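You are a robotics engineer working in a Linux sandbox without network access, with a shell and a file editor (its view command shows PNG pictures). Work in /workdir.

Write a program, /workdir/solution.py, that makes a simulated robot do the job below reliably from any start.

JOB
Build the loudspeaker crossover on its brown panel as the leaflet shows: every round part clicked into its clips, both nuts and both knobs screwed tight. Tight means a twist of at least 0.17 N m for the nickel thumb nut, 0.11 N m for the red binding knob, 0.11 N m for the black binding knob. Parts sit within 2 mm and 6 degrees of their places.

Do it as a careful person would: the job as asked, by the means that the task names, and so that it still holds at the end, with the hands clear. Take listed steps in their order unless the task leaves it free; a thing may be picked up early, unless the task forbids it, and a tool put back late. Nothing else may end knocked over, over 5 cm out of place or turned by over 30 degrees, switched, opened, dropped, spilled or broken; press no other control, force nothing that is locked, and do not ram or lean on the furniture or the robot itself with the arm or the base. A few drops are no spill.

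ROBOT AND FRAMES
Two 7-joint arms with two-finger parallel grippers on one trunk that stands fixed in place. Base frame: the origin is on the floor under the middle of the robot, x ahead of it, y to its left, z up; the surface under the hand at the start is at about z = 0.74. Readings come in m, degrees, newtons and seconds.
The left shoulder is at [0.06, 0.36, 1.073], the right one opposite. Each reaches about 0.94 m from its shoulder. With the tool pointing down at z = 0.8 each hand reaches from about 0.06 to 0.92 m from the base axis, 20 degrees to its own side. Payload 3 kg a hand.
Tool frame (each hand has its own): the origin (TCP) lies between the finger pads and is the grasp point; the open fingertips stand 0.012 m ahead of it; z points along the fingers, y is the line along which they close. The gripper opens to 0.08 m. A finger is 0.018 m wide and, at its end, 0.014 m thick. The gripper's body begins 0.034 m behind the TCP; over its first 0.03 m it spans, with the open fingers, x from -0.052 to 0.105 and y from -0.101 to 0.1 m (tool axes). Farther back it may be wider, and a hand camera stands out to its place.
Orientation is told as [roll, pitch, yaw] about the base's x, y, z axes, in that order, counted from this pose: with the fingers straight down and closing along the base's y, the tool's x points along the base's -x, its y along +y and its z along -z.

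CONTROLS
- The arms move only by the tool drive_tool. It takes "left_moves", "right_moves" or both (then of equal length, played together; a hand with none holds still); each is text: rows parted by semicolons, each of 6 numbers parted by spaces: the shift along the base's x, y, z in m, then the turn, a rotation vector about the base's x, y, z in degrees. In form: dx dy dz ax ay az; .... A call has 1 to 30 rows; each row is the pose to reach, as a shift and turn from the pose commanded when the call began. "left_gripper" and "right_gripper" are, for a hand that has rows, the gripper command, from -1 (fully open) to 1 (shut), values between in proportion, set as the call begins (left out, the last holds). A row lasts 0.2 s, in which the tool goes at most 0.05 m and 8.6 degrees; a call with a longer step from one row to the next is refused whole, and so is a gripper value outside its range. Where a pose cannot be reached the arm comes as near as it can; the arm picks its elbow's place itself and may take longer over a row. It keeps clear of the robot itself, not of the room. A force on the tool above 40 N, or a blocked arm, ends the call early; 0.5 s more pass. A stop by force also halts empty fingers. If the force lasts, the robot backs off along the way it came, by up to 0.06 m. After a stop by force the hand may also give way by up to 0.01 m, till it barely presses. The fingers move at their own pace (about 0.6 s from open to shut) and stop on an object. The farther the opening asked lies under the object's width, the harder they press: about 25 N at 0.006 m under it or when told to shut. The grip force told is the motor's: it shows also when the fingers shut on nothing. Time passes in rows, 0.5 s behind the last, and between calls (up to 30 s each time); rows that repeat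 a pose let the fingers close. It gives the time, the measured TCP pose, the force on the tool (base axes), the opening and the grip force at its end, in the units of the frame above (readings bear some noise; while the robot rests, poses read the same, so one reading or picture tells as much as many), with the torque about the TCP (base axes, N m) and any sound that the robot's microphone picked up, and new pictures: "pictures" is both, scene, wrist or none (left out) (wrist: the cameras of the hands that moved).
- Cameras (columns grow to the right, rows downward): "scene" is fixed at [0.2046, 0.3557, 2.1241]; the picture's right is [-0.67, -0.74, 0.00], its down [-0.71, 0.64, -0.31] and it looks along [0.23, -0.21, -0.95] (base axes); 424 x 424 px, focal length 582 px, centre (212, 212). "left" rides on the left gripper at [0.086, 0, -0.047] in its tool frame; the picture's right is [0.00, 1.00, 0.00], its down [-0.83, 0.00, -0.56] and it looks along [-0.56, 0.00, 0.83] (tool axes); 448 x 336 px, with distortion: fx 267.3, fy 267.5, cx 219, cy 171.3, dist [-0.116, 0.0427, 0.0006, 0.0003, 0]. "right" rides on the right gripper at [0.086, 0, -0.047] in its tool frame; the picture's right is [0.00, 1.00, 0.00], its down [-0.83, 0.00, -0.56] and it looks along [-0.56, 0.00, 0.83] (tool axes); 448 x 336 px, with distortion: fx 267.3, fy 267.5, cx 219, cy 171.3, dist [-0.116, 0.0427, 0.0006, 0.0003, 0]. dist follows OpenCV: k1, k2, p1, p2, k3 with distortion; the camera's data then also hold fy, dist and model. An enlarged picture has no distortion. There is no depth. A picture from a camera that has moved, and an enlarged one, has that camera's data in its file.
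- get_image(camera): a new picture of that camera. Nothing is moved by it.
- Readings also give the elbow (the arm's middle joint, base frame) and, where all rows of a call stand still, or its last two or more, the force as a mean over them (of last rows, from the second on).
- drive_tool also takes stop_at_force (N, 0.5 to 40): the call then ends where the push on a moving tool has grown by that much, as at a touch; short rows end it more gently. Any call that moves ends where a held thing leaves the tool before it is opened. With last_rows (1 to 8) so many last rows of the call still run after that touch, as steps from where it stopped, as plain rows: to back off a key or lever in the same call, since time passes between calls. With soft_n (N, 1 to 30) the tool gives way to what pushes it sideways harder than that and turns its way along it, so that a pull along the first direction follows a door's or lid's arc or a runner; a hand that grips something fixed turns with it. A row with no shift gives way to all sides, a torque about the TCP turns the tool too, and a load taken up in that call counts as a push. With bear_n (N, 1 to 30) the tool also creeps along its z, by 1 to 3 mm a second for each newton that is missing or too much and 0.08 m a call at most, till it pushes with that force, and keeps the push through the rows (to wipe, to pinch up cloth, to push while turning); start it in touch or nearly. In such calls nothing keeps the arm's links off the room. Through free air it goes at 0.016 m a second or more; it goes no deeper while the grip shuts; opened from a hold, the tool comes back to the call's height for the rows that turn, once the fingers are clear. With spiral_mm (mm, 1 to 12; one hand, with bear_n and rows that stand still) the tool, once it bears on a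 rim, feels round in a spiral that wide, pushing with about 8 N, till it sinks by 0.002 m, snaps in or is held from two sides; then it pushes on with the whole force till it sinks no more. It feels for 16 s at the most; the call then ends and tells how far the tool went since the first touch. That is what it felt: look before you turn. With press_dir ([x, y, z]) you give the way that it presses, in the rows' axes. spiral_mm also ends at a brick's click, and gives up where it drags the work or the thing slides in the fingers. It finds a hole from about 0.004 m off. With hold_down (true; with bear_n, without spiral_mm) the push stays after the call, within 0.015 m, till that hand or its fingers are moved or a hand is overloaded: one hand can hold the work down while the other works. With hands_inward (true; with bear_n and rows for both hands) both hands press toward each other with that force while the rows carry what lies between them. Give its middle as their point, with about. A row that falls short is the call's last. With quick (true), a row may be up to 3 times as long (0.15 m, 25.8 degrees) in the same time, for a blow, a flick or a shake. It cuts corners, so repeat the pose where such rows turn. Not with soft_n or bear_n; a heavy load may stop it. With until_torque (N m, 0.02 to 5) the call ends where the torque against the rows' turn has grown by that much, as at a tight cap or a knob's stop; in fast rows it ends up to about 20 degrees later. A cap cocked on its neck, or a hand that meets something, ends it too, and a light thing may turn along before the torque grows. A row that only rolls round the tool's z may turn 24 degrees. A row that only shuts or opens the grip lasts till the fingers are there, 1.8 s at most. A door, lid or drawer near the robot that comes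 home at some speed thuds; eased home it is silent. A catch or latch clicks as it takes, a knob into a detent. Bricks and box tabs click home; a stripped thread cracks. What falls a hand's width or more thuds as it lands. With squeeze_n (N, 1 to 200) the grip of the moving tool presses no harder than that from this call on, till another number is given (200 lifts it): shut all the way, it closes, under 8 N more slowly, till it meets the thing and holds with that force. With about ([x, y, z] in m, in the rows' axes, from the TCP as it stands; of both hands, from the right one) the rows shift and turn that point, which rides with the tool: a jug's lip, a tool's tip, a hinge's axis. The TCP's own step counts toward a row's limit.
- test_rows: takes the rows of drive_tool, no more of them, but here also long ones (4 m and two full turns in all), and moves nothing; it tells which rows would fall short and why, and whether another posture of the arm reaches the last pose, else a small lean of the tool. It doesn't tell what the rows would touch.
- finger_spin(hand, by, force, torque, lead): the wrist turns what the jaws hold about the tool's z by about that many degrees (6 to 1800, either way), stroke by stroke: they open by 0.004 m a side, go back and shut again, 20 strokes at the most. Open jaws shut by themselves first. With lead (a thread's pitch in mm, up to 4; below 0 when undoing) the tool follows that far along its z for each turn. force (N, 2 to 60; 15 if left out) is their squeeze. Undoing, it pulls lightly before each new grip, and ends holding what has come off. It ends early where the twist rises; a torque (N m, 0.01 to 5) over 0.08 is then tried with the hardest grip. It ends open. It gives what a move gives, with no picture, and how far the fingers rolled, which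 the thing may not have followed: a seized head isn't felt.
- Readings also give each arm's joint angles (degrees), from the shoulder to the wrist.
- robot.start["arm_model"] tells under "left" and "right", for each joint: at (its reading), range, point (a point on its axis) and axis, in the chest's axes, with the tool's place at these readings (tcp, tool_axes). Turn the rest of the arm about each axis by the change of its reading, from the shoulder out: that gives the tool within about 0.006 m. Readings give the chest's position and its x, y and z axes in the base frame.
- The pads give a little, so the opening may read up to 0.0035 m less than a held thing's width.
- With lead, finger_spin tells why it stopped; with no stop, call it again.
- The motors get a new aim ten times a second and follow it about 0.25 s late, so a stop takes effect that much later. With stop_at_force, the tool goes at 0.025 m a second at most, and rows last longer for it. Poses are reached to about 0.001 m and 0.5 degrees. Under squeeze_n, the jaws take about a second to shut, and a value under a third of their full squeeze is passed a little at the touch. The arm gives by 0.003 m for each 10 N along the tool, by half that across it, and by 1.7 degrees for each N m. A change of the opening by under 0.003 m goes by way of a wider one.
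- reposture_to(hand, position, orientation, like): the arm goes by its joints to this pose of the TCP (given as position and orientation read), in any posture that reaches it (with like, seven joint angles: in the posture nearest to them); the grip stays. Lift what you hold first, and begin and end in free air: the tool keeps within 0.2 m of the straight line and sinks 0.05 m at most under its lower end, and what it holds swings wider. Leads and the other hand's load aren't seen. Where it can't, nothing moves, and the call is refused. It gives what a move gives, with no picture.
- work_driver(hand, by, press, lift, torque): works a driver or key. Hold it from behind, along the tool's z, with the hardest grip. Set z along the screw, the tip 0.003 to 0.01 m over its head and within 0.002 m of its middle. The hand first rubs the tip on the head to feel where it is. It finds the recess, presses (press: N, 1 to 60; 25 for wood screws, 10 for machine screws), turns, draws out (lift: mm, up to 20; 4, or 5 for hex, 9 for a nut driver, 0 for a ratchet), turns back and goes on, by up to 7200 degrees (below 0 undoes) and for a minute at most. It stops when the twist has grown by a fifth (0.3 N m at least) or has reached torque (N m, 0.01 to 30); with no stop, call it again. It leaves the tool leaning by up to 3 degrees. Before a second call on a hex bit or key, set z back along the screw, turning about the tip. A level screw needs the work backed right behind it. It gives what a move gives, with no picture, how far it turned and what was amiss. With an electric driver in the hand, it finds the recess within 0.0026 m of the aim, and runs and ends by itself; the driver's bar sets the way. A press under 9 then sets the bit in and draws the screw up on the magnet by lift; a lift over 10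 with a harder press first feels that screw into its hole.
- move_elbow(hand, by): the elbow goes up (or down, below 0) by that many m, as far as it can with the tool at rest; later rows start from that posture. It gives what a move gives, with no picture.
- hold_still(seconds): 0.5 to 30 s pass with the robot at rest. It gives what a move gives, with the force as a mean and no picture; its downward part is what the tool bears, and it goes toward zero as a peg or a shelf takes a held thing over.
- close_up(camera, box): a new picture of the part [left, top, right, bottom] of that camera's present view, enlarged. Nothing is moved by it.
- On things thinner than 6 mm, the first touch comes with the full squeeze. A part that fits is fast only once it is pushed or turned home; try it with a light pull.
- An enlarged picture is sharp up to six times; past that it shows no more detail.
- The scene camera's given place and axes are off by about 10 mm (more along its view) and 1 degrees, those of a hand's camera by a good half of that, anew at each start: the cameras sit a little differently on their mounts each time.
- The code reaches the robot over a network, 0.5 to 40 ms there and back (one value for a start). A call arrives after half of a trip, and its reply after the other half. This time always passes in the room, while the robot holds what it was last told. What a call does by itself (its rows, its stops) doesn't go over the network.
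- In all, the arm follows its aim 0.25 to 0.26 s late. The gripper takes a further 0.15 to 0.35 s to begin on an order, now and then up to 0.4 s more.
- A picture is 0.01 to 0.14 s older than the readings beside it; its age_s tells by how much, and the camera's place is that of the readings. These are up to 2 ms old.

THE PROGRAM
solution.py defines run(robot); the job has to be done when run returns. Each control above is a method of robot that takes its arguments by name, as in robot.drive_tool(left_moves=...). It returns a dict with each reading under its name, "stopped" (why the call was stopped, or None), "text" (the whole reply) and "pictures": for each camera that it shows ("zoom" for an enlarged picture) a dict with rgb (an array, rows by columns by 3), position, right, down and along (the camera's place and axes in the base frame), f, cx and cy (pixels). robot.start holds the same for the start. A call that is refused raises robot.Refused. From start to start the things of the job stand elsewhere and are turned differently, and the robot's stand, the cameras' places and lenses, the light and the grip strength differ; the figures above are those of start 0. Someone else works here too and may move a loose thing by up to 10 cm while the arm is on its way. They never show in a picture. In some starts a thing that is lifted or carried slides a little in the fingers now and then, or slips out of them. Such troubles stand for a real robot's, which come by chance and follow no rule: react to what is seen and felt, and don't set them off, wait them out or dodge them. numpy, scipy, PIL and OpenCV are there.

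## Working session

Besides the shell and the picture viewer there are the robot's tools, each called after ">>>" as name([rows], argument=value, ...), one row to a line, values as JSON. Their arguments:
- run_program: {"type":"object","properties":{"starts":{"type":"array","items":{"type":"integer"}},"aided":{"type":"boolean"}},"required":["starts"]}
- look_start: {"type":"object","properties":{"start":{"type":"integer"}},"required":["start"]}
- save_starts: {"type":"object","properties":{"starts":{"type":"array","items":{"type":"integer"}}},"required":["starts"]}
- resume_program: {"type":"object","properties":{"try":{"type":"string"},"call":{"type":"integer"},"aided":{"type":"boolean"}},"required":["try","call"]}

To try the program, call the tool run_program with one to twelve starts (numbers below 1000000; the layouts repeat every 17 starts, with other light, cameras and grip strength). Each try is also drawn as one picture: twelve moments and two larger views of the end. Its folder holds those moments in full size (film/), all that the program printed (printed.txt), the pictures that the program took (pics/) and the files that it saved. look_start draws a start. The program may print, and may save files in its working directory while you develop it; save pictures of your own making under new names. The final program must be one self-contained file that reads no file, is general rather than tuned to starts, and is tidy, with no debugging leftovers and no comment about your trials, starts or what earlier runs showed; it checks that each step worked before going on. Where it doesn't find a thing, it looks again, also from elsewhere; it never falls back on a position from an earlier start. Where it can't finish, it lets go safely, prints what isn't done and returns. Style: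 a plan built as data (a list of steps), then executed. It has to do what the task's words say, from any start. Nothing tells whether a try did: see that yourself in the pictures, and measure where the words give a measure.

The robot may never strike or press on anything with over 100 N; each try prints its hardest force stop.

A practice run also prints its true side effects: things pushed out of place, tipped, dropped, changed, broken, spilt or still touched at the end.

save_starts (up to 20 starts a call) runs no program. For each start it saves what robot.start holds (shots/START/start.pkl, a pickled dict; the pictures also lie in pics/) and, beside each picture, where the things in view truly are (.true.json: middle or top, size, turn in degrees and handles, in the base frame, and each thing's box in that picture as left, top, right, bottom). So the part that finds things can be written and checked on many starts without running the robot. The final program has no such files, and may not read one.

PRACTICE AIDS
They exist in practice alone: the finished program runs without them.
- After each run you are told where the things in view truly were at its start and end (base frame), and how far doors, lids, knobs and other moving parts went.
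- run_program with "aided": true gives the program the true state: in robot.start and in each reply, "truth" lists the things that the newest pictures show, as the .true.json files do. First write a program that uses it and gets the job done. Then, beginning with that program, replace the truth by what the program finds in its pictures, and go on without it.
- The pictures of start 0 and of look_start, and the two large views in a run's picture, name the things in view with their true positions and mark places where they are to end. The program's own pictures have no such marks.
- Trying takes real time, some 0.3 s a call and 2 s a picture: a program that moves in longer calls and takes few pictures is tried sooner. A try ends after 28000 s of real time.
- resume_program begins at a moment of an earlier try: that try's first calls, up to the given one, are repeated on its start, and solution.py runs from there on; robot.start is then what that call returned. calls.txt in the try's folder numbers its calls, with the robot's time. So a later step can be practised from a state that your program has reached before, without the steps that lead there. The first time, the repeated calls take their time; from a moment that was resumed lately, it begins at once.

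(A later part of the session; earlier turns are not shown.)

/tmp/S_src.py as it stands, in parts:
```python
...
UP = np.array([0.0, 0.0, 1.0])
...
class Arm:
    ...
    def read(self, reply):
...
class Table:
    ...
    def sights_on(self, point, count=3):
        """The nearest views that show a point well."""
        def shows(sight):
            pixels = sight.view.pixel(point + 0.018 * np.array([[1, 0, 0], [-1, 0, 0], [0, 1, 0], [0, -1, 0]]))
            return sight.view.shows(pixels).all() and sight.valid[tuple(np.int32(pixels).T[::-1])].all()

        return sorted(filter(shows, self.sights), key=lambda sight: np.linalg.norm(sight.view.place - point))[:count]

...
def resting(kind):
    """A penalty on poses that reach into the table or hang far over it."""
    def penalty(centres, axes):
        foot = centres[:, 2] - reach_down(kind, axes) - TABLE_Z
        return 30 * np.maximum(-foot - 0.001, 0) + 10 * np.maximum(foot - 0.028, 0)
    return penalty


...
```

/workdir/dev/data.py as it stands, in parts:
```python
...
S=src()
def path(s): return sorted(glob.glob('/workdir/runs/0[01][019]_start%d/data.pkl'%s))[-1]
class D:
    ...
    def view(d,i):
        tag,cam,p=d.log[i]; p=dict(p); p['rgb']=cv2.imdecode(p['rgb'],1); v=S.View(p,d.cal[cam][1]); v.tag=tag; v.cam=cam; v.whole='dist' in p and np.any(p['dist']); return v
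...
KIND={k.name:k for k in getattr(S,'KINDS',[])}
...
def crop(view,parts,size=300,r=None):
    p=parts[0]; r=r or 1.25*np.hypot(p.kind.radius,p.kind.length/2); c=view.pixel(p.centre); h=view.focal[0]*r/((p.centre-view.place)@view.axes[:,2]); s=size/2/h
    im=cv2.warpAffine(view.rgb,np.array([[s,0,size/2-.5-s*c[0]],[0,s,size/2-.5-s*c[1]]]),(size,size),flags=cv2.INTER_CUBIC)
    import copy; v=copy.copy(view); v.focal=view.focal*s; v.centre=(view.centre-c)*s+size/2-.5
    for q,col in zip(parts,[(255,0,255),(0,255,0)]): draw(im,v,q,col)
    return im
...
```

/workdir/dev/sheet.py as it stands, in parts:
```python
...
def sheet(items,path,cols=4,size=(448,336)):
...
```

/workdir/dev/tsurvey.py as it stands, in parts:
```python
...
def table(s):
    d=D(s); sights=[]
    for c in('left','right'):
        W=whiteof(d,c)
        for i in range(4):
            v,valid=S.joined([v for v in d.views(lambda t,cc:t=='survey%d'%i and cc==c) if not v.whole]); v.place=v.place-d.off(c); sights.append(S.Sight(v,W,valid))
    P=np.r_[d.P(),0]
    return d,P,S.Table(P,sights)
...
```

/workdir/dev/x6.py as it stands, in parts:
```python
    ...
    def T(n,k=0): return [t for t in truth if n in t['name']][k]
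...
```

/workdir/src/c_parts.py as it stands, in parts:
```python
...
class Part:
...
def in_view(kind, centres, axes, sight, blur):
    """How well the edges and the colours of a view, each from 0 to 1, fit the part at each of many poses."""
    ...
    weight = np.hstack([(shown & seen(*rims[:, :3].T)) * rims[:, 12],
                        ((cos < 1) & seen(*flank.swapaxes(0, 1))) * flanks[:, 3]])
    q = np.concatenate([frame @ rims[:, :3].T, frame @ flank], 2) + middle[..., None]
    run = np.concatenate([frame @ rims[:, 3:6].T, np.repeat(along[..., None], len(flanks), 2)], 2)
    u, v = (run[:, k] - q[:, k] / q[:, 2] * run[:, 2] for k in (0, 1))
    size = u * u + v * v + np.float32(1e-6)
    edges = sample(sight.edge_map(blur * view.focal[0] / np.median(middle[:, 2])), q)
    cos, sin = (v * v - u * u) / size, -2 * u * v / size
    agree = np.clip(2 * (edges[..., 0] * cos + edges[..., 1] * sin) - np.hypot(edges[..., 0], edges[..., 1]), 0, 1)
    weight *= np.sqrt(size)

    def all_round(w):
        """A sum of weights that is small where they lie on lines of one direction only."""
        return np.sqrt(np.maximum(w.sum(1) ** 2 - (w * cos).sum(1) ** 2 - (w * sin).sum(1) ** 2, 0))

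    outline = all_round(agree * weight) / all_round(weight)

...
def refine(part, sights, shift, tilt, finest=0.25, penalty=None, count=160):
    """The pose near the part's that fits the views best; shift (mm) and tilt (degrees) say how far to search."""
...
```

```bash
cd /workdir && cat src/d_table.py && cat dev/data.py dev/tsurvey.py dev/tsurvey2.py dev/build.sh
```

```text
# ---------------------------------------------------------------- the table and what lies on it

def joined(tiles):
    """One view from enlarged pictures that a camera took from one place."""
    first, focal = tiles[0], 560.0
    spans = np.array([(np.array([[0, 0], tile.size - 1]) - tile.centre) / tile.focal for tile in tiles]) * focal
    low, high = spans[:, 0].min(0), spans[:, 1].max(0)
    size = tuple((high - low).astype(int))
    total, cover = 0, 1e-6
    for tile in tiles:
        gain = focal / tile.focal
        warp = np.c_[np.diag(gain), -tile.centre * gain - low]
        fade = np.outer(*(np.minimum(np.arange(n), np.arange(n)[::-1]).clip(1, 30) - 1 for n in tile.size[::-1]))
        fade = cv2.warpAffine(np.float32(fade), warp, size)[..., None]
        total, cover = total + fade * cv2.warpAffine(tile.rgb, warp, size), cover + fade
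    view = copy.copy(first)
    view.rgb, view.size = np.uint8(total / cover), np.array(size)
    view.focal, view.centre = np.array([focal, focal]), -low
    return view, cv2.erode(np.uint8(cover[..., 0] > 0.5), np.ones((9, 9)), borderValue=0) > 0


def surface(part, spacing=1.0):
    """Points all over a part."""
    corners = part.kind.corners
    along = np.r_[0, np.cumsum(np.linalg.norm(np.diff(corners, axis=0), axis=1))]
    r, h = (np.interp(np.r_[np.arange(0, along[-1], spacing), along], along, corners[:, k]) for k in (0, 1))
    angles = np.arange(0, 2 * np.pi, spacing * MM / part.kind.radius)
    circle = np.c_[np.cos(angles), np.sin(angles)] @ np.linalg.svd(part.axis[None])[2][1:]
    return part.centre + (r[:, None, None] * circle + h[:, None, None] * part.axis).reshape(-1, 3) * MM


def reach_down(kind, axes):
    """How far under its middle a part's lowest point lies."""
    cos = axes[..., 2, None]
    return (kind.corners[:, 0] * np.sqrt(np.maximum(1 - cos ** 2, 0)) - kind.corners[:, 1] * cos).max(-1) * MM


def disc(radius):
    return cv2.getStructuringElement(cv2.MORPH_ELLIPSE, (2 * radius + 1, 2 * radius + 1))


def grown(mask, radius):
    return cv2.dilate(np.uint8(mask), disc(radius)) > 0


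class Table:
    """A map of the table, from views of it: what is bare, what is tray, and how high the rest may stand."""
    STEP, SHAPE = 2 * MM, (400, 620)

    def __init__(self, panel, sights):
        self.sights = sights
        self.corner = panel[:2] - [0.36, 0.58]
        self.xy = self.corner + np.moveaxis(np.indices(self.SHAPE), 0, -1) * self.STEP
        tints = np.vstack([sight.colour[::8, ::8][sight.valid[::8, ::8]] for sight in sights])
        counts, *bins = np.histogram2d(tints[:, 1], tints[:, 2], np.arange(-1.5, 1.5, 0.06))
        counts[22:28, 22:28] = 0
        peak = np.array(np.unravel_index(counts.argmax(), counts.shape)) * 0.06 - 1.47
        tint = np.median(tints[np.linalg.norm(tints[:, 1:] - peak, axis=1) < 0.1], 0)
        self.bare, self.tray = np.zeros((2, *self.SHAPE), bool)
        for sight in sights:
            off = sight.colour - tint
            bare = (np.linalg.norm(off[..., 1:], axis=2) < 0.11) & (np.abs(off[..., 0] + 0.15) < 0.65)
            plain = ~grown(np.linalg.norm(sight.edges, axis=2) > 0.6, 3)
            tray = plain & (np.linalg.norm(sight.colour[..., 1:], axis=2) < 0.1) & (sight.colour[..., 0] > -0.3)
            self.bare |= self.laid(sight, cv2.morphologyEx(np.uint8(bare), cv2.MORPH_OPEN, disc(3)), TABLE_Z) > 0
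            self.tray |= self.laid(sight, cv2.morphologyEx(np.uint8(tray), cv2.MORPH_OPEN, disc(4)), TRAY_Z) > 0
        self.tray &= ~self.bare
        self.slope = self.leaflets(panel)
        self.ground = None

    def laid(self, sight, image, z):
        """An image of that view laid on the map at a height; zero where the view doesn't reach."""
        square = np.float32([[0, 0], [0, 1], [1, 1], [1, 0]]) * 20
        near = sight.view.on_plane(sight.view.sight(sight.view.size / 2), z)[0]
        square += np.float32((near[:2] - self.corner)[::-1] / self.STEP)
        pixels = sight.view.pixel(np.c_[self.corner + square[:, ::-1] * self.STEP, np.full(4, z)])
        warp = cv2.getPerspectiveTransform(square, np.float32(pixels))
        ahead = (self.xy - sight.view.place[:2]) @ sight.view.axes[:2, 2] > (sight.view.place[2] - z) * sight.view.axes[2, 2]
        return ahead * cv2.warpPerspective(image * sight.valid, warp, self.SHAPE[::-1],
                                           flags=cv2.INTER_NEAREST | cv2.WARP_INVERSE_MAP)

    def cells(self, points):
        at = np.rint((points[..., :2] - self.corner) / self.STEP).astype(int)
        return at[..., 0].clip(0, self.SHAPE[0] - 1), at[..., 1].clip(0, self.SHAPE[1] - 1)

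    def leaflets(self, panel):
        """The height of what leans behind the work: it rises from where the bare table is last seen."""
        x = self.xy[..., 0]
        foot = np.where(grown(~grown(~self.bare, 1), 1), x, 0).max(0) + self.STEP
        foot = grey_closing(np.where(foot > panel[0] + 0.1, foot, x.max()), 45)
        return np.where(x >= foot, np.minimum(TABLE_Z + 0.004 + LEAFLET_SLOPE * (x - foot), TABLE_Z + LEAFLET_HEIGHT), 0)

    def on_panel(self, panel, margin=0):
        local = base_to_panel(panel, np.dstack([self.xy, np.zeros(self.SHAPE)]))
        return (np.abs(local[..., :2]) < np.array(PANEL_SIZE[:2]) / 2 + margin).all(-1)

    def settle(self, parts):
        """Works out the ground's height, also where nothing but these parts hid it."""
        other = np.zeros(self.SHAPE, bool)
        for sight in self.sights:
            shown = np.ones(sight.valid.shape, np.uint8)
            for part in parts:
                pixels = sight.view.pixel(surface(part, 3.0))
                if sight.view.shows(pixels).any():
                    cv2.fillConvexPoly(shown, cv2.convexHull(np.int32(pixels.round())), 0)
            shown = cv2.erode(shown, disc(7))
            other |= (self.laid(sight, shown, TABLE_Z) > 0) & (self.laid(sight, shown, TRAY_Z) > 0)
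        near_parts = grown(self.with_parts(np.zeros(self.SHAPE), parts) > 0, 10)
        known = self.bare | self.tray
        nearest = tuple(distance_transform_edt(~known, return_distances=False, return_indices=True))
        level = np.where(self.tray, TRAY_Z, TABLE_Z)
        self.ground = np.where(known | (near_parts & ~other), level[nearest], TABLE_Z + UNKNOWN_HEIGHT)
        self.ground[~known & grown(self.bare, 4) & grown(self.tray, 4)] = TRAY_Z
        self.ground = np.where(self.slope > 0, self.slope, self.ground)

    def with_parts(self, heights, parts):
        heights = heights.copy()
        for part in parts:
            points = surface(part)
            np.maximum.at(heights, self.cells(points), points[:, 2])
        return heights

    def sights_on(self, point, count=3):
        """The nearest views that show a point well."""
        def shows(sight):
            pixels = sight.view.pixel(point + 0.018 * np.array([[1, 0, 0], [-1, 0, 0], [0, 1, 0], [0, -1, 0]]))
            return sight.view.shows(pixels).all() and sight.valid[tuple(np.int32(pixels).T[::-1])].all()

        return sorted(filter(shows, self.sights), key=lambda sight: np.linalg.norm(sight.view.place - point))[:count]

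    def leads(self, kind, allowed):
        """Places where something stands that has a part's colour, the likeliest first."""
        mean, stray = COLOURS[kind.colour]
        alike = [1 / (1 + cv2.transform(((sight.colour - np.float32(mean)) / np.float32(stray)) ** 2,
                                        np.ones((1, 3))) ** 2 / 9) for sight in self.sights]
        top = 1.7 * kind.radius if kind.rod else kind.length
        score = 0
        for z in (TABLE_Z + top, TRAY_Z + top):
            maps = np.array([self.laid(sight, image, z) for sight, image in zip(self.sights, alike)])
            score = np.maximum(score, maps.sum(0) / np.maximum((maps > 0).sum(0), 1))
        score = cv2.GaussianBlur(np.float32(score * allowed), (0, 0), 0.4 * kind.radius / self.STEP)
        for _ in range(70):
            _, best, _, at = cv2.minMaxLoc(score)
            if best < 0.2:
                break
            yield self.xy[at[::-1]]
            cv2.circle(score, at, round(max(0.012, 0.35 * kind.length, 0.8 * kind.radius) / self.STEP), 0, -1)

    def search(self, kind, allowed, count):
        """The best finds of a kind of part among the allowed cells."""
        rough = []
        for spot in self.leads(kind, allowed):
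            sights = self.sights_on(np.r_[spot, TRAY_Z])
            if len(sights) > 1:
                rough.append((guesses(kind, spot, sights), sights))
        rough.sort(key=lambda find: -find[0][0].match)
        finds = []
        for first, sights in rough[:count + 4]:
            part = max((refine(guess, sights, 2.5, 12, 0.5, resting(kind)) for guess in first), key=lambda p: p.match)
            finds.append(right_way_up(part, sights, 0.5))
        return finds

    def find_parts(self, panel, wanted, fitted):
        """Finds the loose parts, so many of each kind as wanted tells; it looks on the panel last."""
        parts = []
        top = cv2.fillConvexPoly(np.zeros(self.SHAPE, np.uint8), cv2.convexHull(cv2.findNonZero(np.uint8(
            ~grown(~self.bare, 3)))), 1)
        standing = grown(~self.bare & ~self.tray, 4) & ~self.bare & grown(top, 8) & (self.slope < TABLE_Z + 0.03)
        for area in (~self.on_panel(panel, 2), self.on_panel(panel, 12)):
            for kind in sorted(wanted, key=lambda kind: (kind.colour in ('white', 'nickel'), -kind.radius)):
                missing = wanted[kind] - sum(part.kind is kind for part in parts)
                if not missing:
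                    continue
                taken = self.with_parts(np.zeros(self.SHAPE), parts + fitted) > 0
                for part in sorted(self.search(kind, standing & area & ~taken, missing), key=lambda p: -p.match):
                    if missing and part.match > FOUND and not any(overlap(part, other) for other in parts + fitted):
                        parts.append(part)
                        missing -= 1
        return parts


def inside(part, points):
    along = (points - part.centre) @ part.axis
    out = np.linalg.norm(points - part.centre - along[:, None] * part.axis, axis=1)
    return (np.abs(along) < part.kind.length / 2) & (out < part.kind.radius)


def overlap(part, other):
    return any(inside(b, a.centre + 0.7 * (surface(a, 4.0) - a.centre)).mean() > 0.15
               for a, b in ((part, other), (other, part)))


def resting(kind):
    """A penalty on poses that reach into the table or hang far over it."""
    def penalty(centres, axes):
        foot = centres[:, 2] - reach_down(kind, axes) - TABLE_Z
        return 30 * np.maximum(-foot - 0.001, 0) + 10 * np.maximum(foot - 0.028, 0)
    return penalty


def guesses(kind, spot, sights, scatter=6.0):
    """The likeliest poses of a part near a spot, best first: one lying flat and two at any lean."""
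    chance = np.random.default_rng(1)
    flat, count = 700, 1400
    axes = chance.normal(size=(count, 3))
    axes[:, 2] *= 0.25 if kind.rod else 1.5
    axes[:flat] *= [1, 1, 0] if kind.rod else [0, 0, 1]
    axes /= np.linalg.norm(axes, axis=1, keepdims=True)
    foot = chance.choice([TABLE_Z, TRAY_Z, TRAY_Z + (0.004 if kind.rod else 0.008)], count, p=[0.5, 0.35, 0.15])
    centres = np.c_[spot + chance.normal(size=(count, 2)) * scatter * MM, foot + reach_down(kind, axes)]
    scores = likeness(kind, centres, axes, sights, 2.0)
    best = [scores[:flat].argmax(), *(flat + np.argsort(-scores[flat:])[:2])]
    return sorted((Part(kind, centres[i], axes[i], scores[i]) for i in best), key=lambda part: -part.match)


def right_way_up(part, sights, finest):
    """For a part with a top and a foot: the better of its pose and the one upside down."""
    if not part.kind.sided:
        return part
    waist = part.kind.waist[:, 1].mean() * MM * part.axis
    flipped = refine(Part(part.kind, part.centre + 2 * waist, -part.axis), sights, 1.5, 8, finest, resting(part.kind))
    return max(part, flipped, key=lambda p: p.match)
import pickle, glob, sys, cv2, numpy as np
sys.path.insert(0,'/workdir/dev')
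from sheet import sheet
np.set_printoptions(suppress=True,linewidth=200,precision=4)
import importlib.util, types
def src():
    m=types.ModuleType('S'); sys.modules['S']=m
    code=''.join(open(f).read() for f in sorted(glob.glob('/workdir/src/[a-y]_*.py')))
    open('/tmp/S_src.py','w').write(code)
    exec(compile(code,'/tmp/S_src.py','exec'),m.__dict__); return m
S=src()
def path(s): return sorted(glob.glob('/workdir/runs/0[01][019]_start%d/data.pkl'%s))[-1]
class D:
    def __init__(d,s):
        d.s=s; raw=pickle.load(open(path(s),'rb')); d.log=raw['log']; d.truth=raw['truth']; d.cal=raw['cal']
    def view(d,i):
        tag,cam,p=d.log[i]; p=dict(p); p['rgb']=cv2.imdecode(p['rgb'],1); v=S.View(p,d.cal[cam][1]); v.tag=tag; v.cam=cam; v.whole='dist' in p and np.any(p['dist']); return v
    def views(d,f): return [d.view(i) for i,(t,c,p) in enumerate(d.log) if f(t,c)]
    def P(d):
        for k,t in d.truth.items():
            if 'panel' in k[0]: return np.r_[t['centre'][:2],.754]
        return np.r_[np.round((d.cal['left'][0][:2]+d.cal['right'][0][:2])/2,2),.754]
    def off(d,cam): return d.cal[cam][0][:3]-d.P()
KIND={k.name:k for k in getattr(S,'KINDS',[])}
TABLE=None
def white(d,cam):
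    vs=[v for v in d.views(lambda t,c: t in('survey0',) and c==cam) if v.whole]
    c=S.log_colour(vs[0].rgb[20:180,80:370]).reshape(-1,3)
    return np.median(c,0)-np.array([0,-.37,.24])
def truth_part(d,t,cam):
    k=KIND[t['name']]; y=np.radians(t['yaw'])
    return S.Part(k,np.array(t['centre'])+d.off(cam),np.array([np.cos(y),np.sin(y),0]) if k.rod else S.UP.copy())
def draw(rgb,view,part,col=(255,0,255),scale=1):
    k=part.kind; a=part.axis; eye=view.place-part.centre; e1=S.unit(eye-(eye@a)*a+1e-9); e2=np.cross(a,e1); F=np.c_[e1,e2,a]; e=eye@F/.001
    r=k.rims; vis=np.maximum(((e-r[:,:3])*r[:,6:9]).sum(1),((e-r[:,:3])*r[:,9:12]).sum(1))>0
    f=k.flanks; c=np.minimum(f[:,0]/e[0],1); P=np.vstack([r[vis,:3],np.c_[f[:,0]*c,f[:,0]*f[:,2]*np.sqrt(1-c*c),f[:,1]]])
    for p in (view.pixel(part.centre+P@F.T*.001)+.5)*scale-.5: cv2.circle(rgb,tuple(np.rint(p*16).astype(int).tolist()),14,col,-1,cv2.LINE_AA,4)
def crop(view,parts,size=300,r=None):
    p=parts[0]; r=r or 1.25*np.hypot(p.kind.radius,p.kind.length/2); c=view.pixel(p.centre); h=view.focal[0]*r/((p.centre-view.place)@view.axes[:,2]); s=size/2/h
    im=cv2.warpAffine(view.rgb,np.array([[s,0,size/2-.5-s*c[0]],[0,s,size/2-.5-s*c[1]]]),(size,size),flags=cv2.INTER_CUBIC)
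    import copy; v=copy.copy(view); v.focal=view.focal*s; v.centre=(view.centre-c)*s+size/2-.5
    for q,col in zip(parts,[(255,0,255),(0,255,0)]): draw(im,v,q,col)
    return im
def pairs(d):
    idx=[i for i,(t,c,p) in enumerate(d.log) if not isinstance(t,str)]
    for i in idx[::2]:
        t=d.truth[d.log[i][0][1]]
        if t['name'] in KIND: yield t,[d.view(i),d.view(i+1)]
import sys,time; sys.path.insert(0,'/workdir/dev')
from data import *
def whiteof(d,c):
    P=d.cal[c][0]; pan=[]
    for v in d.views(lambda t,cc: t=='cal' and cc==c)[:9]:
        im,seen=v.top_view(P[:2]-[.08,.125],(80,125),.002,P[2]); pan.append(S.log_colour(im)[seen])
    return np.median(np.vstack(pan),0)-np.array([-.55,.26,-.14])
def table(s):
    d=D(s); sights=[]
    for c in('left','right'):
        W=whiteof(d,c)
        for i in range(4):
            v,valid=S.joined([v for v in d.views(lambda t,cc:t=='survey%d'%i and cc==c) if not v.whole]); v.place=v.place-d.off(c); sights.append(S.Sight(v,W,valid))
    P=np.r_[d.P(),0]
    return d,P,S.Table(P,sights)
def mapimg(T,parts):
    H=T.with_parts(T.ground,parts); im=cv2.applyColorMap(np.uint8(np.clip((H-.74)/.06,0,1)*255),cv2.COLORMAP_VIRIDIS)[...,::-1].copy()
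    im[T.with_parts(np.zeros(T.SHAPE),parts)>0]=(255,60,60); return im[::-1,::-1]
if __name__=='__main__':
  items=[]
  for s in map(int,sys.argv[2:]):
    t0=time.time(); d,P,T=table(s); t1=time.time()
    parts=T.find_parts(P,{k:k.count for k in S.KINDS},[]); t2=time.time(); T.settle(parts)
    out=[]
    for p in parts:
        tr=[t for t in d.truth.values() if t['name']==p.kind.name]
        e=min([np.linalg.norm(p.centre-t['centre'])*1000 for t in tr],default=-1); tilt=S.angle_between(p.axis,S.UP); tilt=abs(tilt-90) if p.kind.rod else tilt if p.kind.sided else min(tilt,180-tilt)
        if e>2 or tilt>6 or p.match<.62: out.append('%s %.2f e%.1f t%.0f'%(p.kind.name[:11],p.match,e,tilt))
    print(s,len(parts),'t %.0f %.0f %.0f'%(t1-t0,t2-t1,time.time()-t2),[k.name for k in S.KINDS if sum(p.kind is k for p in parts)<k.count],out,flush=True)
    items.append((s,mapimg(T,parts)))
  sheet(items,'v/%s.png'%sys.argv[1],cols=3 if len(items)>2 else len(items),size=(620,400))
import sys,time; sys.path.insert(0,'/workdir/dev')
from tsurvey import *
items=[]; TR=[]; FA=[]
for s in map(int,sys.argv[2:]):
    d,P,T=table(s); t0=time.time()
    log=[]; old=T.search
    def search(kind,allowed,count):
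        r=old(kind,allowed,count); log.extend(r); return r
    T.search=search
    parts=T.find_parts(P,{k:k.count for k in S.KINDS},[]); t1=time.time()
    def err(p): return min([np.linalg.norm(p.centre-t['centre'])*1000 for t in d.truth.values() if t['name']==p.kind.name],default=-1)
    bad=[p for p in parts if err(p)>2.5 or p.match<.55]
    fa=sorted([p for p in log if err(p)>25 and not any(S.overlap(p,q) for q in parts)],key=lambda p:-p.match)[:2]
    f=lambda p:'%s %.2f e%.1f'%(p.kind.name[:11],p.match,err(p))
    print(s,len(parts),'t%.0f'%(t1-t0),[k.name for k in S.KINDS if sum(p.kind is k for p in parts)<k.count],'BAD',[f(p) for p in bad],'FALSE',[f(p) for p in fa],flush=True)
    for p in bad+fa[:1]:
        for sg in T.sights_on(p.centre)[:2]: items.append(('%d %s %s'%(s,f(p),np.ravel(S.in_view(p.kind,p.centre[None],p.axis[None],sg,.5)).round(1)),crop(sg.view,[p],230)))
sheet(items[:40],'v/%s.png'%sys.argv[1],cols=8,size=(230,230))
#!/bin/bash
cd /workdir; cat src/[a-y]_*.py "$@" > solution.py; python3 -m py_compile solution.py && wc -l solution.py
```

```bash
cd /workdir && cat dev/sheet.py dev/x4.py dev/tune.py && cat > dev/t1.py <<'E'
import sys; sys.path.insert(0,'/workdir/dev')
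from tsurvey import *
s=int(sys.argv[1]); d,P,T=table(s)
sheet([(i,sg.view.rgb) for i,sg in enumerate(T.sights)],'v/a.png',cols=3,size=(660,440))
for sg in T.sights: print(sg.view.place,sg.view.size)
E
python3 dev/t1.py 9
```

```text
import cv2, numpy as np
def sheet(items,path,cols=4,size=(448,336)):
    ims=[]
    for name,rgb in items:
        h,w=rgb.shape[:2]; s=min(size[0]/w,size[1]/h)
        im=np.zeros((size[1],size[0],3),np.uint8); r=cv2.resize(np.ascontiguousarray(rgb[:,:,::-1]),(int(w*s),int(h*s)),interpolation=cv2.INTER_AREA if s<1 else cv2.INTER_CUBIC); im[:r.shape[0],:r.shape[1]]=r
        cv2.putText(im,str(name),(3,13),0,.45,(0,0,0),3); cv2.putText(im,str(name),(3,13),0,.45,(0,255,255),1); ims.append(im)
    while len(ims)%cols: ims.append(np.zeros_like(ims[0]))
    cv2.imwrite(path,np.vstack([np.hstack(ims[i:i+cols]) for i in range(0,len(ims),cols)]))
class Spy:
    def __init__(s,robot): s.r=robot; s.start=robot.start; s.Refused=robot.Refused; s.log=[]; s.tag=None; s.truth={}; s.note(robot.start)
    def note(s,r):
        for t in r.get('truth') or []: s.truth[(t['name'],tuple(np.round(t['centre'],2)))]=t
    def __getattr__(s,n):
        def f(**k):
            r=getattr(s.r,n)(**k); s.note(r)
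            if n in('get_image','close_up'):
                p=dict(list(r['pictures'].values())[0]); p['rgb']=cv2.imencode('.png',p['rgb'])[1]; s.log.append((s.tag,k['camera'],p))
            elif r.get('stopped'): print('STOP',s.tag,r['stopped'])
            return r
        return f
import time
def run(robot):
    t0=time.time()
    robot=Spy(robot); robot.tag='start'
    L,R=Arm(robot,'left'),Arm(robot,'right')
    park=lambda a: a.move([.33,a.outward*.5,1.02],attitude(),brisk=True)
    park(R); L.move([.42,.08,1.05],attitude(),brisk=True,rest=1); robot.tag='find'
    s,rough,sc=spot_panel(L.picture())
    cal={}; done=set()
    for a in (L,R):
        robot.tag='cal'; calibrate(a,rough); cal[a.side]=(a.panel,a.mount); P=a.panel
        for i,(dx,dy) in enumerate([(-.22,.11),(-.22,.33),(.04,.33),(.04,.11)]):
            robot.tag='survey%d'%i
            a.move([P[0]+dx,P[1]+a.outward*dy,.96],attitude(),brisk=True,rest=1); a.picture(); a.tiles()
        for k,t in sorted(robot.truth.items(),key=lambda kt:math.atan2(kt[0][1][0]-P[0],a.outward*(kt[0][1][1]-P[1])))[::-1]:
            c=np.array(t['centre'])
            if k in done or 'panel' in k[0] or (a is L and c[1]<max(0.0,P[1]-.05)) or c[1]>.6: continue
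            done.add(k); robot.tag=('part',k)
            rod=t['size'][0]>t['size'][1]+.01
            ax=attitude(0,-10 if c[0]>.7 else 0,(t['yaw']+90)%180-90 if rod and c[0]<P[0]+.1 else 0)
            for h in (.11,.06):
                a.move(c-h*ax[:,2],ax,brisk=True,rest=1); a.zoom_on(c,.045)
            a.shift([0,0,.04])
        park(a)
    pickle.dump(dict(log=robot.log,truth=robot.truth,cal=cal),open('data.pkl','wb'))
    print('real',time.time()-t0)
import sys,time; sys.path.insert(0,'/workdir/dev')
from data import *
def mkview(dd):
    v=S.View.__new__(S.View); v.__dict__.update(dd); return v
SET=pickle.load(open('/workdir/dev/set.pkl','rb'))
def wh(e): return e['ref'][1]-np.array([-.55,.26,-.14])
def flat(e):
    t=e['t']; k=KIND[t['name']]; h=2*k.radius if k.rod else k.length
    return t['tilt']<3 and abs(t['foot_top_z'][1]-t['foot_top_z'][0]-h)<.0012 and min(abs(t['foot_top_z'][0]-z) for z in(.74,.752,.76))<.0006
def start(e,k):
    h=k.radius if k.rod else k.length/2
    return S.Part(k,np.r_[e['centre'][:2],e['centre'][2]-e['t']['centre'][2]+e['t']['foot_top_z'][0]+h],e['axis'])
def tune(names,make,x0,rounds=3):
    es=[e for e in SET if e['t']['name'] in names and flat(e)][::max(1,len(names)//2)]
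    ss=[[S.Sight(mkview(v),wh(e)) for v in e['views']] for e in es]
    p0=[start(e,KIND[e['t']['name']]) for e in es]; ps=list(p0); x=np.array(x0,float)
    for r in range(rounds):
        ks={n:make(n,x) for n in names}
        for i,(p,q) in enumerate(zip(ps,p0)):
            pen=lambda c,a: .05*((c[:,2]-q.centre[2])/.0007)**2+.05*((np.abs(a[:,2]) if q.kind.rod else np.hypot(a[:,0],a[:,1]))/.01)**2
            ps[i]=S.refine(S.Part(ks[p.kind.name],p.centre,p.axis),ss[i],1 if r==0 else .4,1.5,.15,pen)
        good=[i for i,p in enumerate(ps) if p.match>.5]
        def f(x):
            ks={n:make(n,x) for n in names}
            return np.mean([S.in_view(ks[ps[i].kind.name],ps[i].centre[None],ps[i].axis[None],s,.2)[0][0] for i in good for s in ss[i]])
        for j in range(len(x)):
            c=np.arange(-.9,.91,.15) if r<2 else np.arange(-.3,.31,.05); x[j]+=c[np.argmax([f(x+np.eye(len(x))[j]*dx) for dx in c])]
    ks={n:make(n,x) for n in names}
    fr=[S.refine(S.Part(ks[ps[i].kind.name],ps[i].centre,ps[i].axis),ss[i],1,3,.2) for i in good]
    dz=np.array([(p.centre-p0[i].centre)[2]*1000 for p,i in zip(fr,good)]); ta=np.array([abs(S.angle_between(p.axis,S.UP)-90*p.kind.rod) for p in fr])
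    print(names[0],len(es),len(good),x.round(2),round(f(x),3),'free dz %.2f+-%.2f tilt %.1f max %.1f'%(dz.mean(),dz.std(),ta.mean(),ta.max()),flush=True)
if __name__=='__main__':
    K=S.Kind; M=S.mirrored
    def dims(n): k=KIND[n]; return round(k.radius*2000)/2,round(k.length*1000)/2,k.colour
    def rod(n,x): r,h,c=dims(n); return K(n,c,M([(0,-h+x[1],'metal'),(r-x[0],-h+x[1],'metal'),(r-x[2],x[3]-h,c)]),rod=True)
    def ring(n,x): r,h,c=dims(n); return K(n,c,M([(0,-h+x[3],'hole'),(x[2],-h+x[3],c),(r-x[0],-h+x[1],c)]))
    def coil(n,x): r,h,c=dims(n); return K(n,c,M([(0,-h+x[3],'hole'),(x[2],-h+x[3],c),(r-x[0],-h+x[1],c),(r-x[4],x[5]-h,'copper')]))
    def knob(n,x): r,h,c=dims(n); return K(n,c,[(0,-9,'hole'),(4,-9,c),(x[0],x[1],c),(x[0],x[2],c),(x[3],x[4],c),(x[5],x[6],'brass'),(x[7],x[6],'hole'),(0,x[6],None)])
    def nut(n,x): c='metal'; return K(n,c,[(0,-7.5,'hole'),(3.6,-7.5,c),(6,-7.5,c),(6,x[1],c),(x[0],x[1],c),(x[0],x[2],c),(x[3],x[4],'hole'),(0,x[4],None)])
    N=[k.name for k in S.KINDS]
    if sys.argv[1]=='a':
        tune(N[:3],rod,[.2,.2,.3,7]); tune(N[3:6],rod,[.2,.2,.3,7]); tune(N[6:8],ring,[.2,.2,3.4,0]); tune(N[12:13],ring,[.2,.2,3.4,0])
    else:
        tune(N[10:11],coil,[.1,.1,3.3,0,1,2]); tune(N[11:12],coil,[.1,.1,3.3,0,1,2]); tune(N[8:10],knob,[9,-8.5,5,7.5,9,3.6,9,2]); tune(N[13:],nut,[11.8,-1.5,7.3,3.4,7.4])
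[0.2459 0.0436 1.011 ] [879 596]
[0.2483 0.2662 1.0097] [879 596]
[0.5029 0.2722 1.0126] [879 596]
[0.5075 0.0442 1.0055] [879 596]
[ 0.253  -0.1688  0.9946] [879 596]
[ 0.2521 -0.3875  1.0072] [879 596]
[ 0.5156 -0.3903  0.9995] [879 596]
[ 0.5096 -0.1763  1.0001] [879 596]
```

View /workdir/v/a.png

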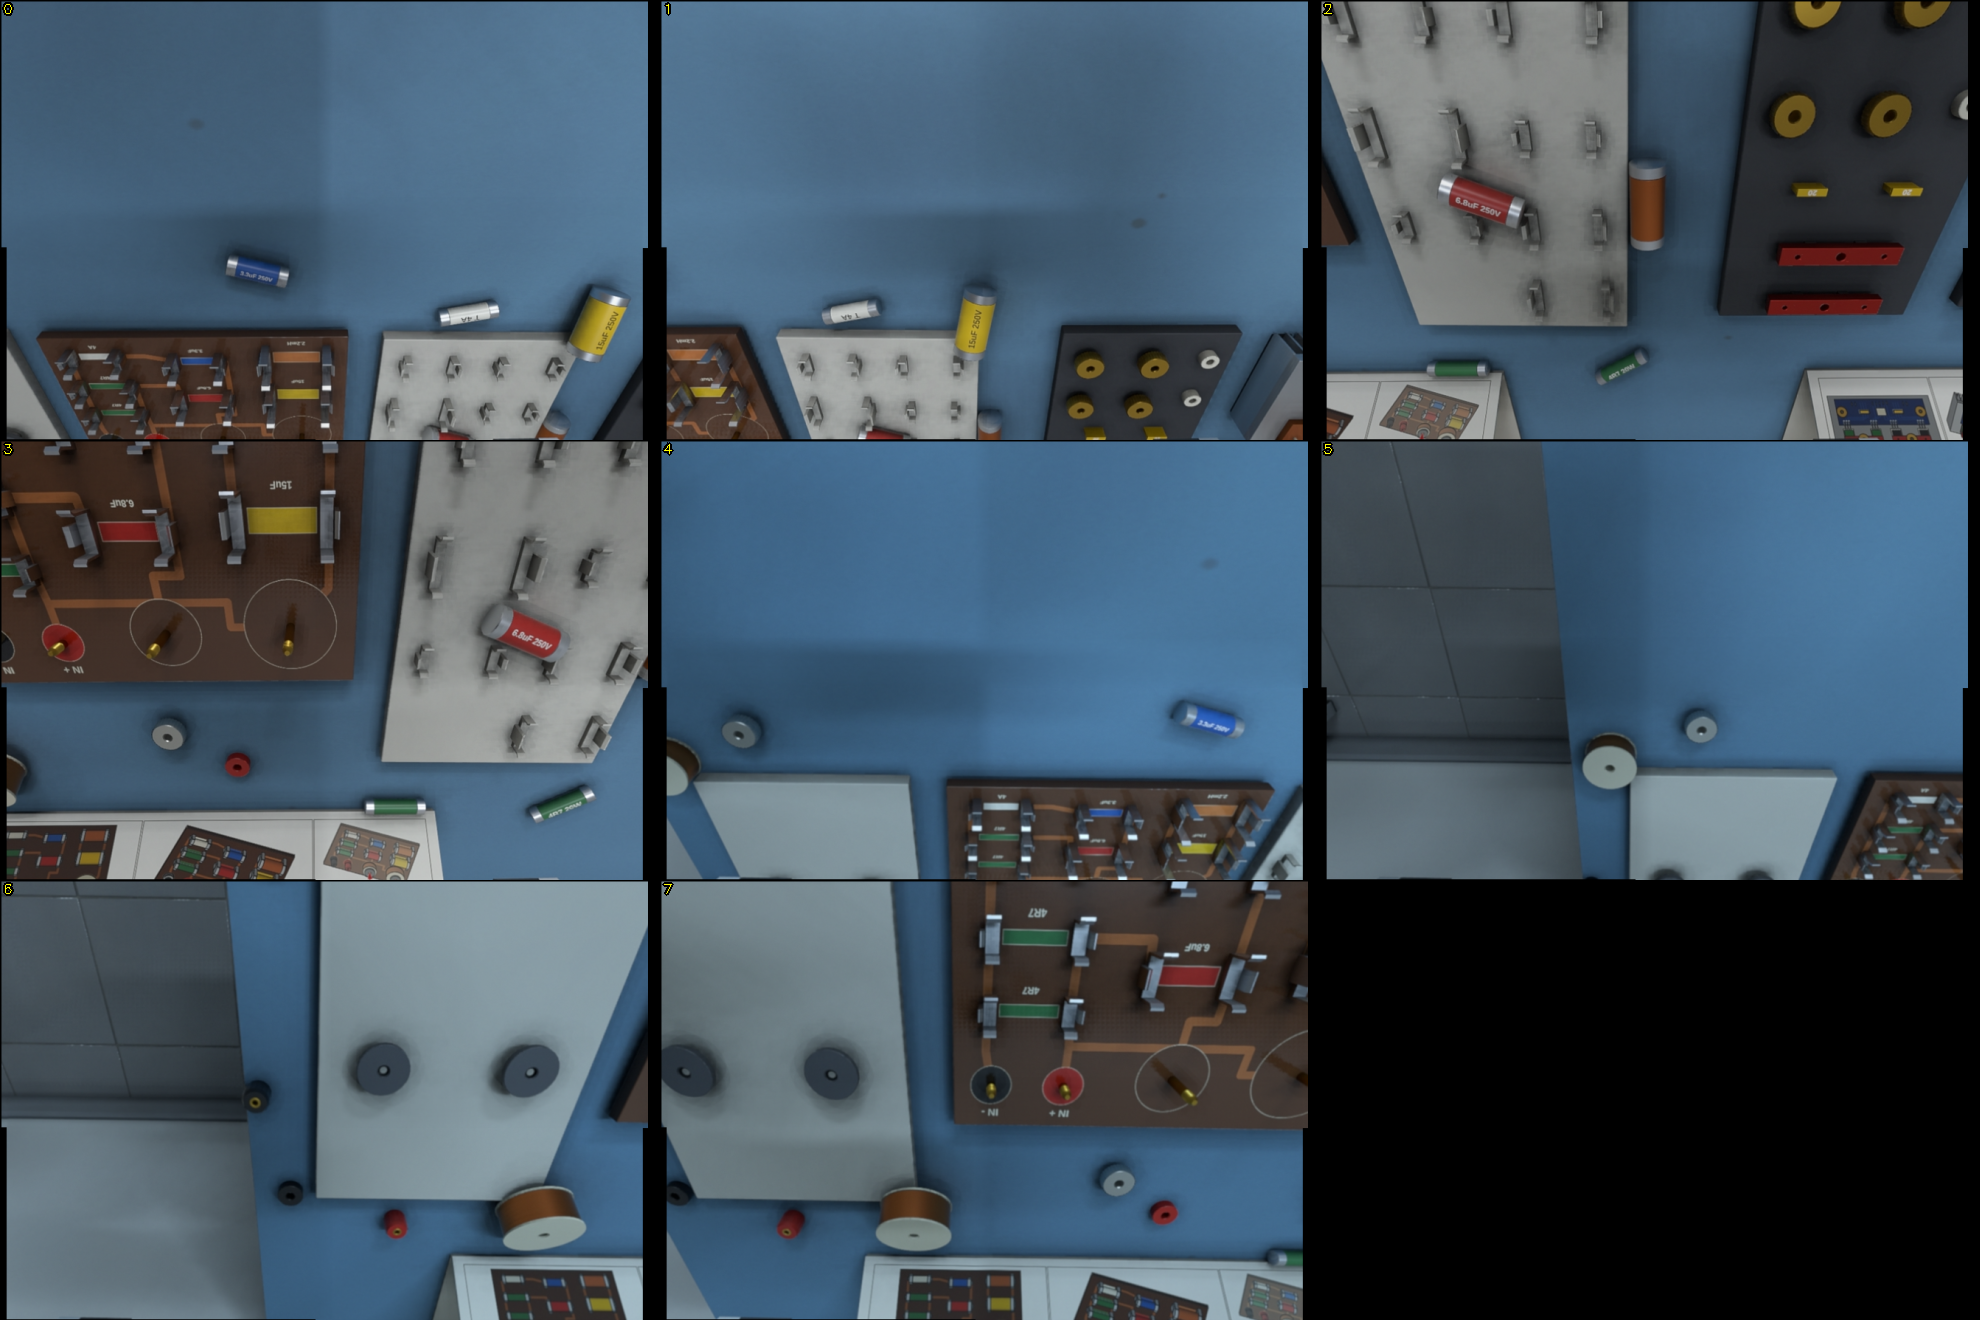

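```bash
cd /workdir && python3 - <<'E'
import re
s=open('src/c_parts.py').read()
s=s.replace("agree = np.clip(2 * (edges[..., 0] * cos + edges[..., 1] * sin) - np.hypot(edges[..., 0], edges[..., 1]), 0, 1)","agree = np.clip(edges[..., 0] * cos + edges[..., 1] * sin, 0, 1)")
open('src/c_parts.py','w').write(s)
E
cat > dev/t2.py <<'E'
import sys; sys.path.insert(0,'/workdir/dev')
from tsurvey import *
import collections
R=collections.defaultdict(list); items=[]
for s in map(int,sys.argv[1:]):
    d,P,T=table(s)
    for t in d.truth.values():
        if t['name'] not in KIND: continue
        k=KIND[t['name']]; y=np.radians(t['yaw']); p=S.Part(k,np.array(t['centre']),np.array([np.cos(y),np.sin(y),0]) if k.rod else S.UP.copy())
        sg=T.sights_on(p.centre)
        if not sg: print('unseen',s,k.name); continue
        q=S.refine(p,sg,1.5,10,.5,S.resting(k))
        f=np.array([np.ravel(S.in_view(k,q.centre[None],q.axis[None],g,.5)) for g in sg])
        R[k.name].append((len(sg),*f.mean(0),np.linalg.norm(q.centre-p.centre)*1000))
        if k in (S.DISC,S.NUT,S.BLACK_COLLAR,S.FUSE,S.RESISTOR) and len(items)<40:
            for g,ff in list(zip(sg,f))[:2]: items.append(('%d %s'%(s,ff.round(2)),crop(g.view,[q],230)))
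for n,r in R.items():
    r=np.array(r); print('%-22s'%n,'n',r[:,0].astype(int),'out',r[:,1].round(2),'col',r[:,2].round(2),'e',r[:,3].round(1))
sheet(items[:40],'v/a.png',cols=8,size=(230,230))
E
python3 dev/t2.py 0 3 5 9 12
```

```text
large air coil         n [2 2 2 2 3] out [0.76 0.79 0.77 0.72 0.68] col [0.93 0.89 0.83 0.84 0.82] e [0.4 0.4 0.5 0.6 0.2]
clamp disc             n [2 1 2 2 2 1 2 1 2 1] out [0.83 0.83 0.83 0.85 0.82 0.82 0.82 0.79 0.81 0.79] col [0.84 0.88 0.89 0.93 0.89 0.95 0.9  0.95 0.84 0.9 ] e [0.2 0.9 0.9 0.8 0.3 4.6 0.5 2.2 1.1 2.6]
small air coil         n [2 2 2 1 1] out [0.79 0.76 0.75 0.77 0.8 ] col [0.88 0.88 0.91 0.9  0.92] e [0.2 0.8 0.4 0.4 0.3]
red post collar        n [2 2 2 2 2] out [0.85 0.86 0.87 0.84 0.86] col [0.79 0.81 0.79 0.82 0.76] e [0.4 0.8 1.3 0.8 0.8]
black post collar      n [2 2 2 1 2] out [0.83 0.85 0.82 0.83 0.79] col [0.78 0.78 0.76 0.81 0.8 ] e [0.5 1.6 0.5 1.6 0.5]
green power resistor   n [3 1 2 2 2 2 2 2 2 2] out [0.61 0.75 0.51 0.71 0.73 0.47 0.49 0.44 0.59 0.63] col [0.63 0.68 0.65 0.62 0.72 0.57 0.6  0.71 0.62 0.7 ] e [0.2 1.1 0.6 0.8 0.4 0.8 0.9 0.6 0.9 0.6]
blue film capacitor    n [2 2 3 2 2] out [0.59 0.62 0.5  0.6  0.74] col [0.66 0.73 0.55 0.64 0.73] e [0.5 0.7 0.5 0.8 1. ]
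white speaker fuse     n [3 2 2 2 2] out [0.63 0.68 0.72 0.53 0.35] col [0.85 0.84 0.73 0.68 0.64] e [0.5 0.3 0.1 0.5 1.1]
yellow film capacitor  n [2 1 2 2 2] out [0.65 0.8  0.73 0.71 0.7 ] col [0.73 0.88 0.72 0.67 0.74] e [0.5 0.8 0.5 0.5 1.2]
red tweeter capacitor  n [2 2 3 2 2] out [0.67 0.69 0.69 0.65 0.74] col [0.69 0.65 0.65 0.65 0.66] e [0.5 1.2 0.1 0.9 1.1]
iron-cored coil        n [3 2 1 1 2] out [0.61 0.77 0.83 0.75 0.82] col [0.69 0.82 0.82 0.82 0.75] e [0.1 1.2 1.2 1.  0.7]
nickel thumb nut       n [2 1 2 2 1 2 2 2 2 3] out [0.74 0.78 0.64 0.71 0.75 0.64 0.73 0.76 0.61 0.45] col [0.94 0.96 0.98 0.96 0.97 0.96 0.95 0.94 0.96 0.88] e [0.7 1.2 0.5 0.9 0.5 1.3 0.8 0.5 0.7 2.4]
red binding knob       n [1 2 2 2 2] out [0.76 0.7  0.65 0.7  0.74] col [0.75 0.75 0.65 0.7  0.63] e [1.6 0.3 0.8 0.4 0.4]
black binding knob     n [2 2 2] out [0.73 0.72 0.76] col [0.71 0.78 0.66] e [0.4 0.4 0.4]
```

View /workdir/v/a.png

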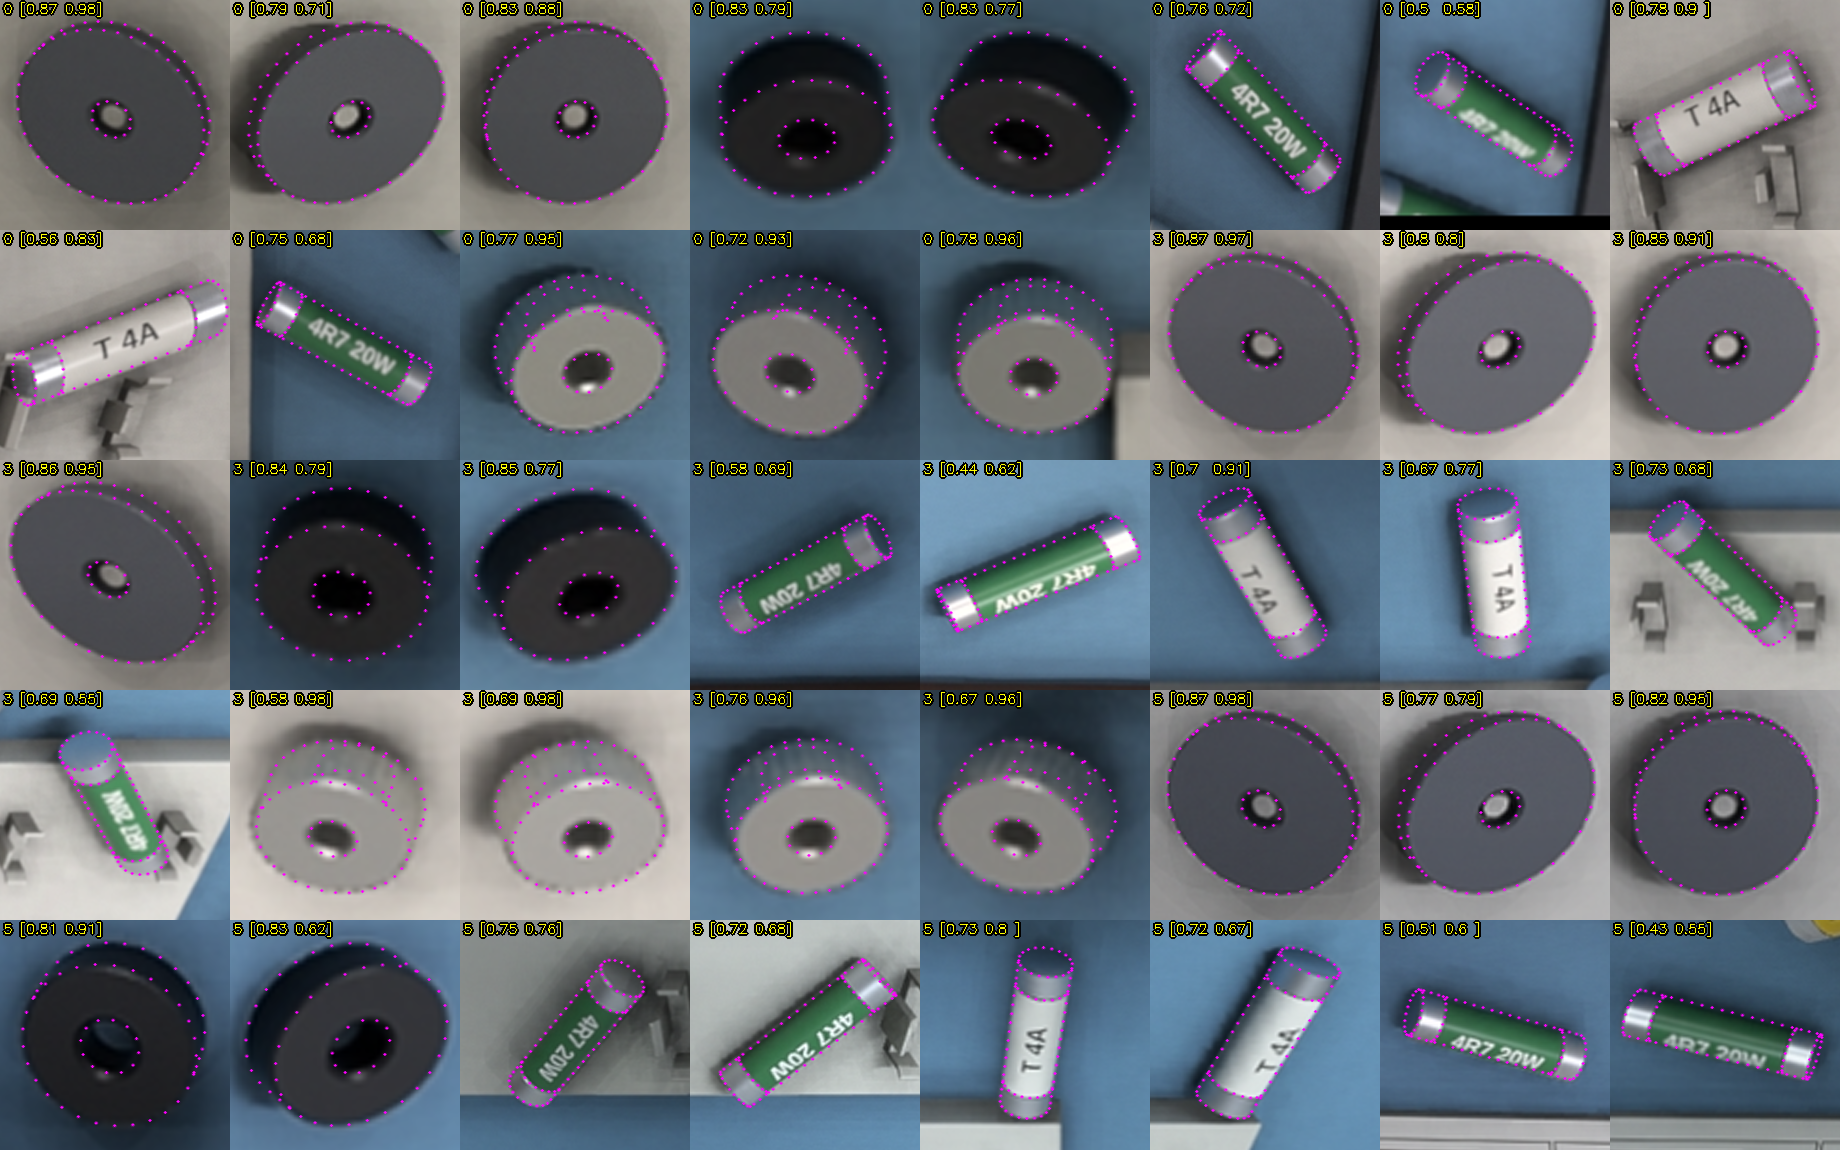

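```bash
cd /workdir && cat > dev/t3.py <<'E'
import sys; sys.path.insert(0,'/workdir/dev')
from data import *
import json
A=[]
for s in range(17):
    raw=pickle.load(open(path(s),'rb')); cal=raw['cal']; P=(cal['left'][0]+cal['right'][0])/2
    pts=np.array([np.array(t['centre'])[:2]-P[:2] for t in raw['truth'].values() if t['name'] in KIND]); A.append(pts)
    print(s,P[:2].round(3),pts.min(0).round(2),pts.max(0).round(2))
A=np.vstack(A); np.save('dev/allpts.npy',A)
E
python3 dev/t3.py
```

```text
0 [0.559 0.04 ] [-0.13 -0.34] [0.24 0.37]
1 [0.56 0.09] [-0.2  -0.35] [0.19 0.36]
2 [0.56 0.04] [-0.17 -0.36] [0.19 0.37]
3 [0.61 0.14] [-0.19 -0.36] [0.2  0.38]
4 [0.56  0.089] [-0.15 -0.35] [0.2  0.36]
5 [0.61 0.04] [-0.19 -0.35] [0.18 0.38]
6 [0.61 0.14] [-0.15 -0.35] [0.2  0.37]
7 [ 0.61 -0.01] [-0.13 -0.36] [0.2  0.37]
8 [0.61 0.09] [-0.15 -0.34] [0.22 0.36]
9 [ 0.56 -0.06] [-0.15 -0.35] [0.22 0.34]
10 [ 0.56 -0.01] [-0.15 -0.35] [0.19 0.37]
11 [0.61 0.09] [-0.15 -0.35] [0.21 0.37]
12 [0.61 0.14] [-0.23 -0.37] [0.22 0.33]
13 [0.61 0.09] [-0.09 -0.36] [0.19 0.37]
14 [0.61 0.09] [-0.18 -0.36] [0.19 0.37]
15 [0.56 0.04] [-0.15 -0.35] [0.25 0.36]
16 [ 0.56 -0.01] [-0.22 -0.33] [0.22 0.36]
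```

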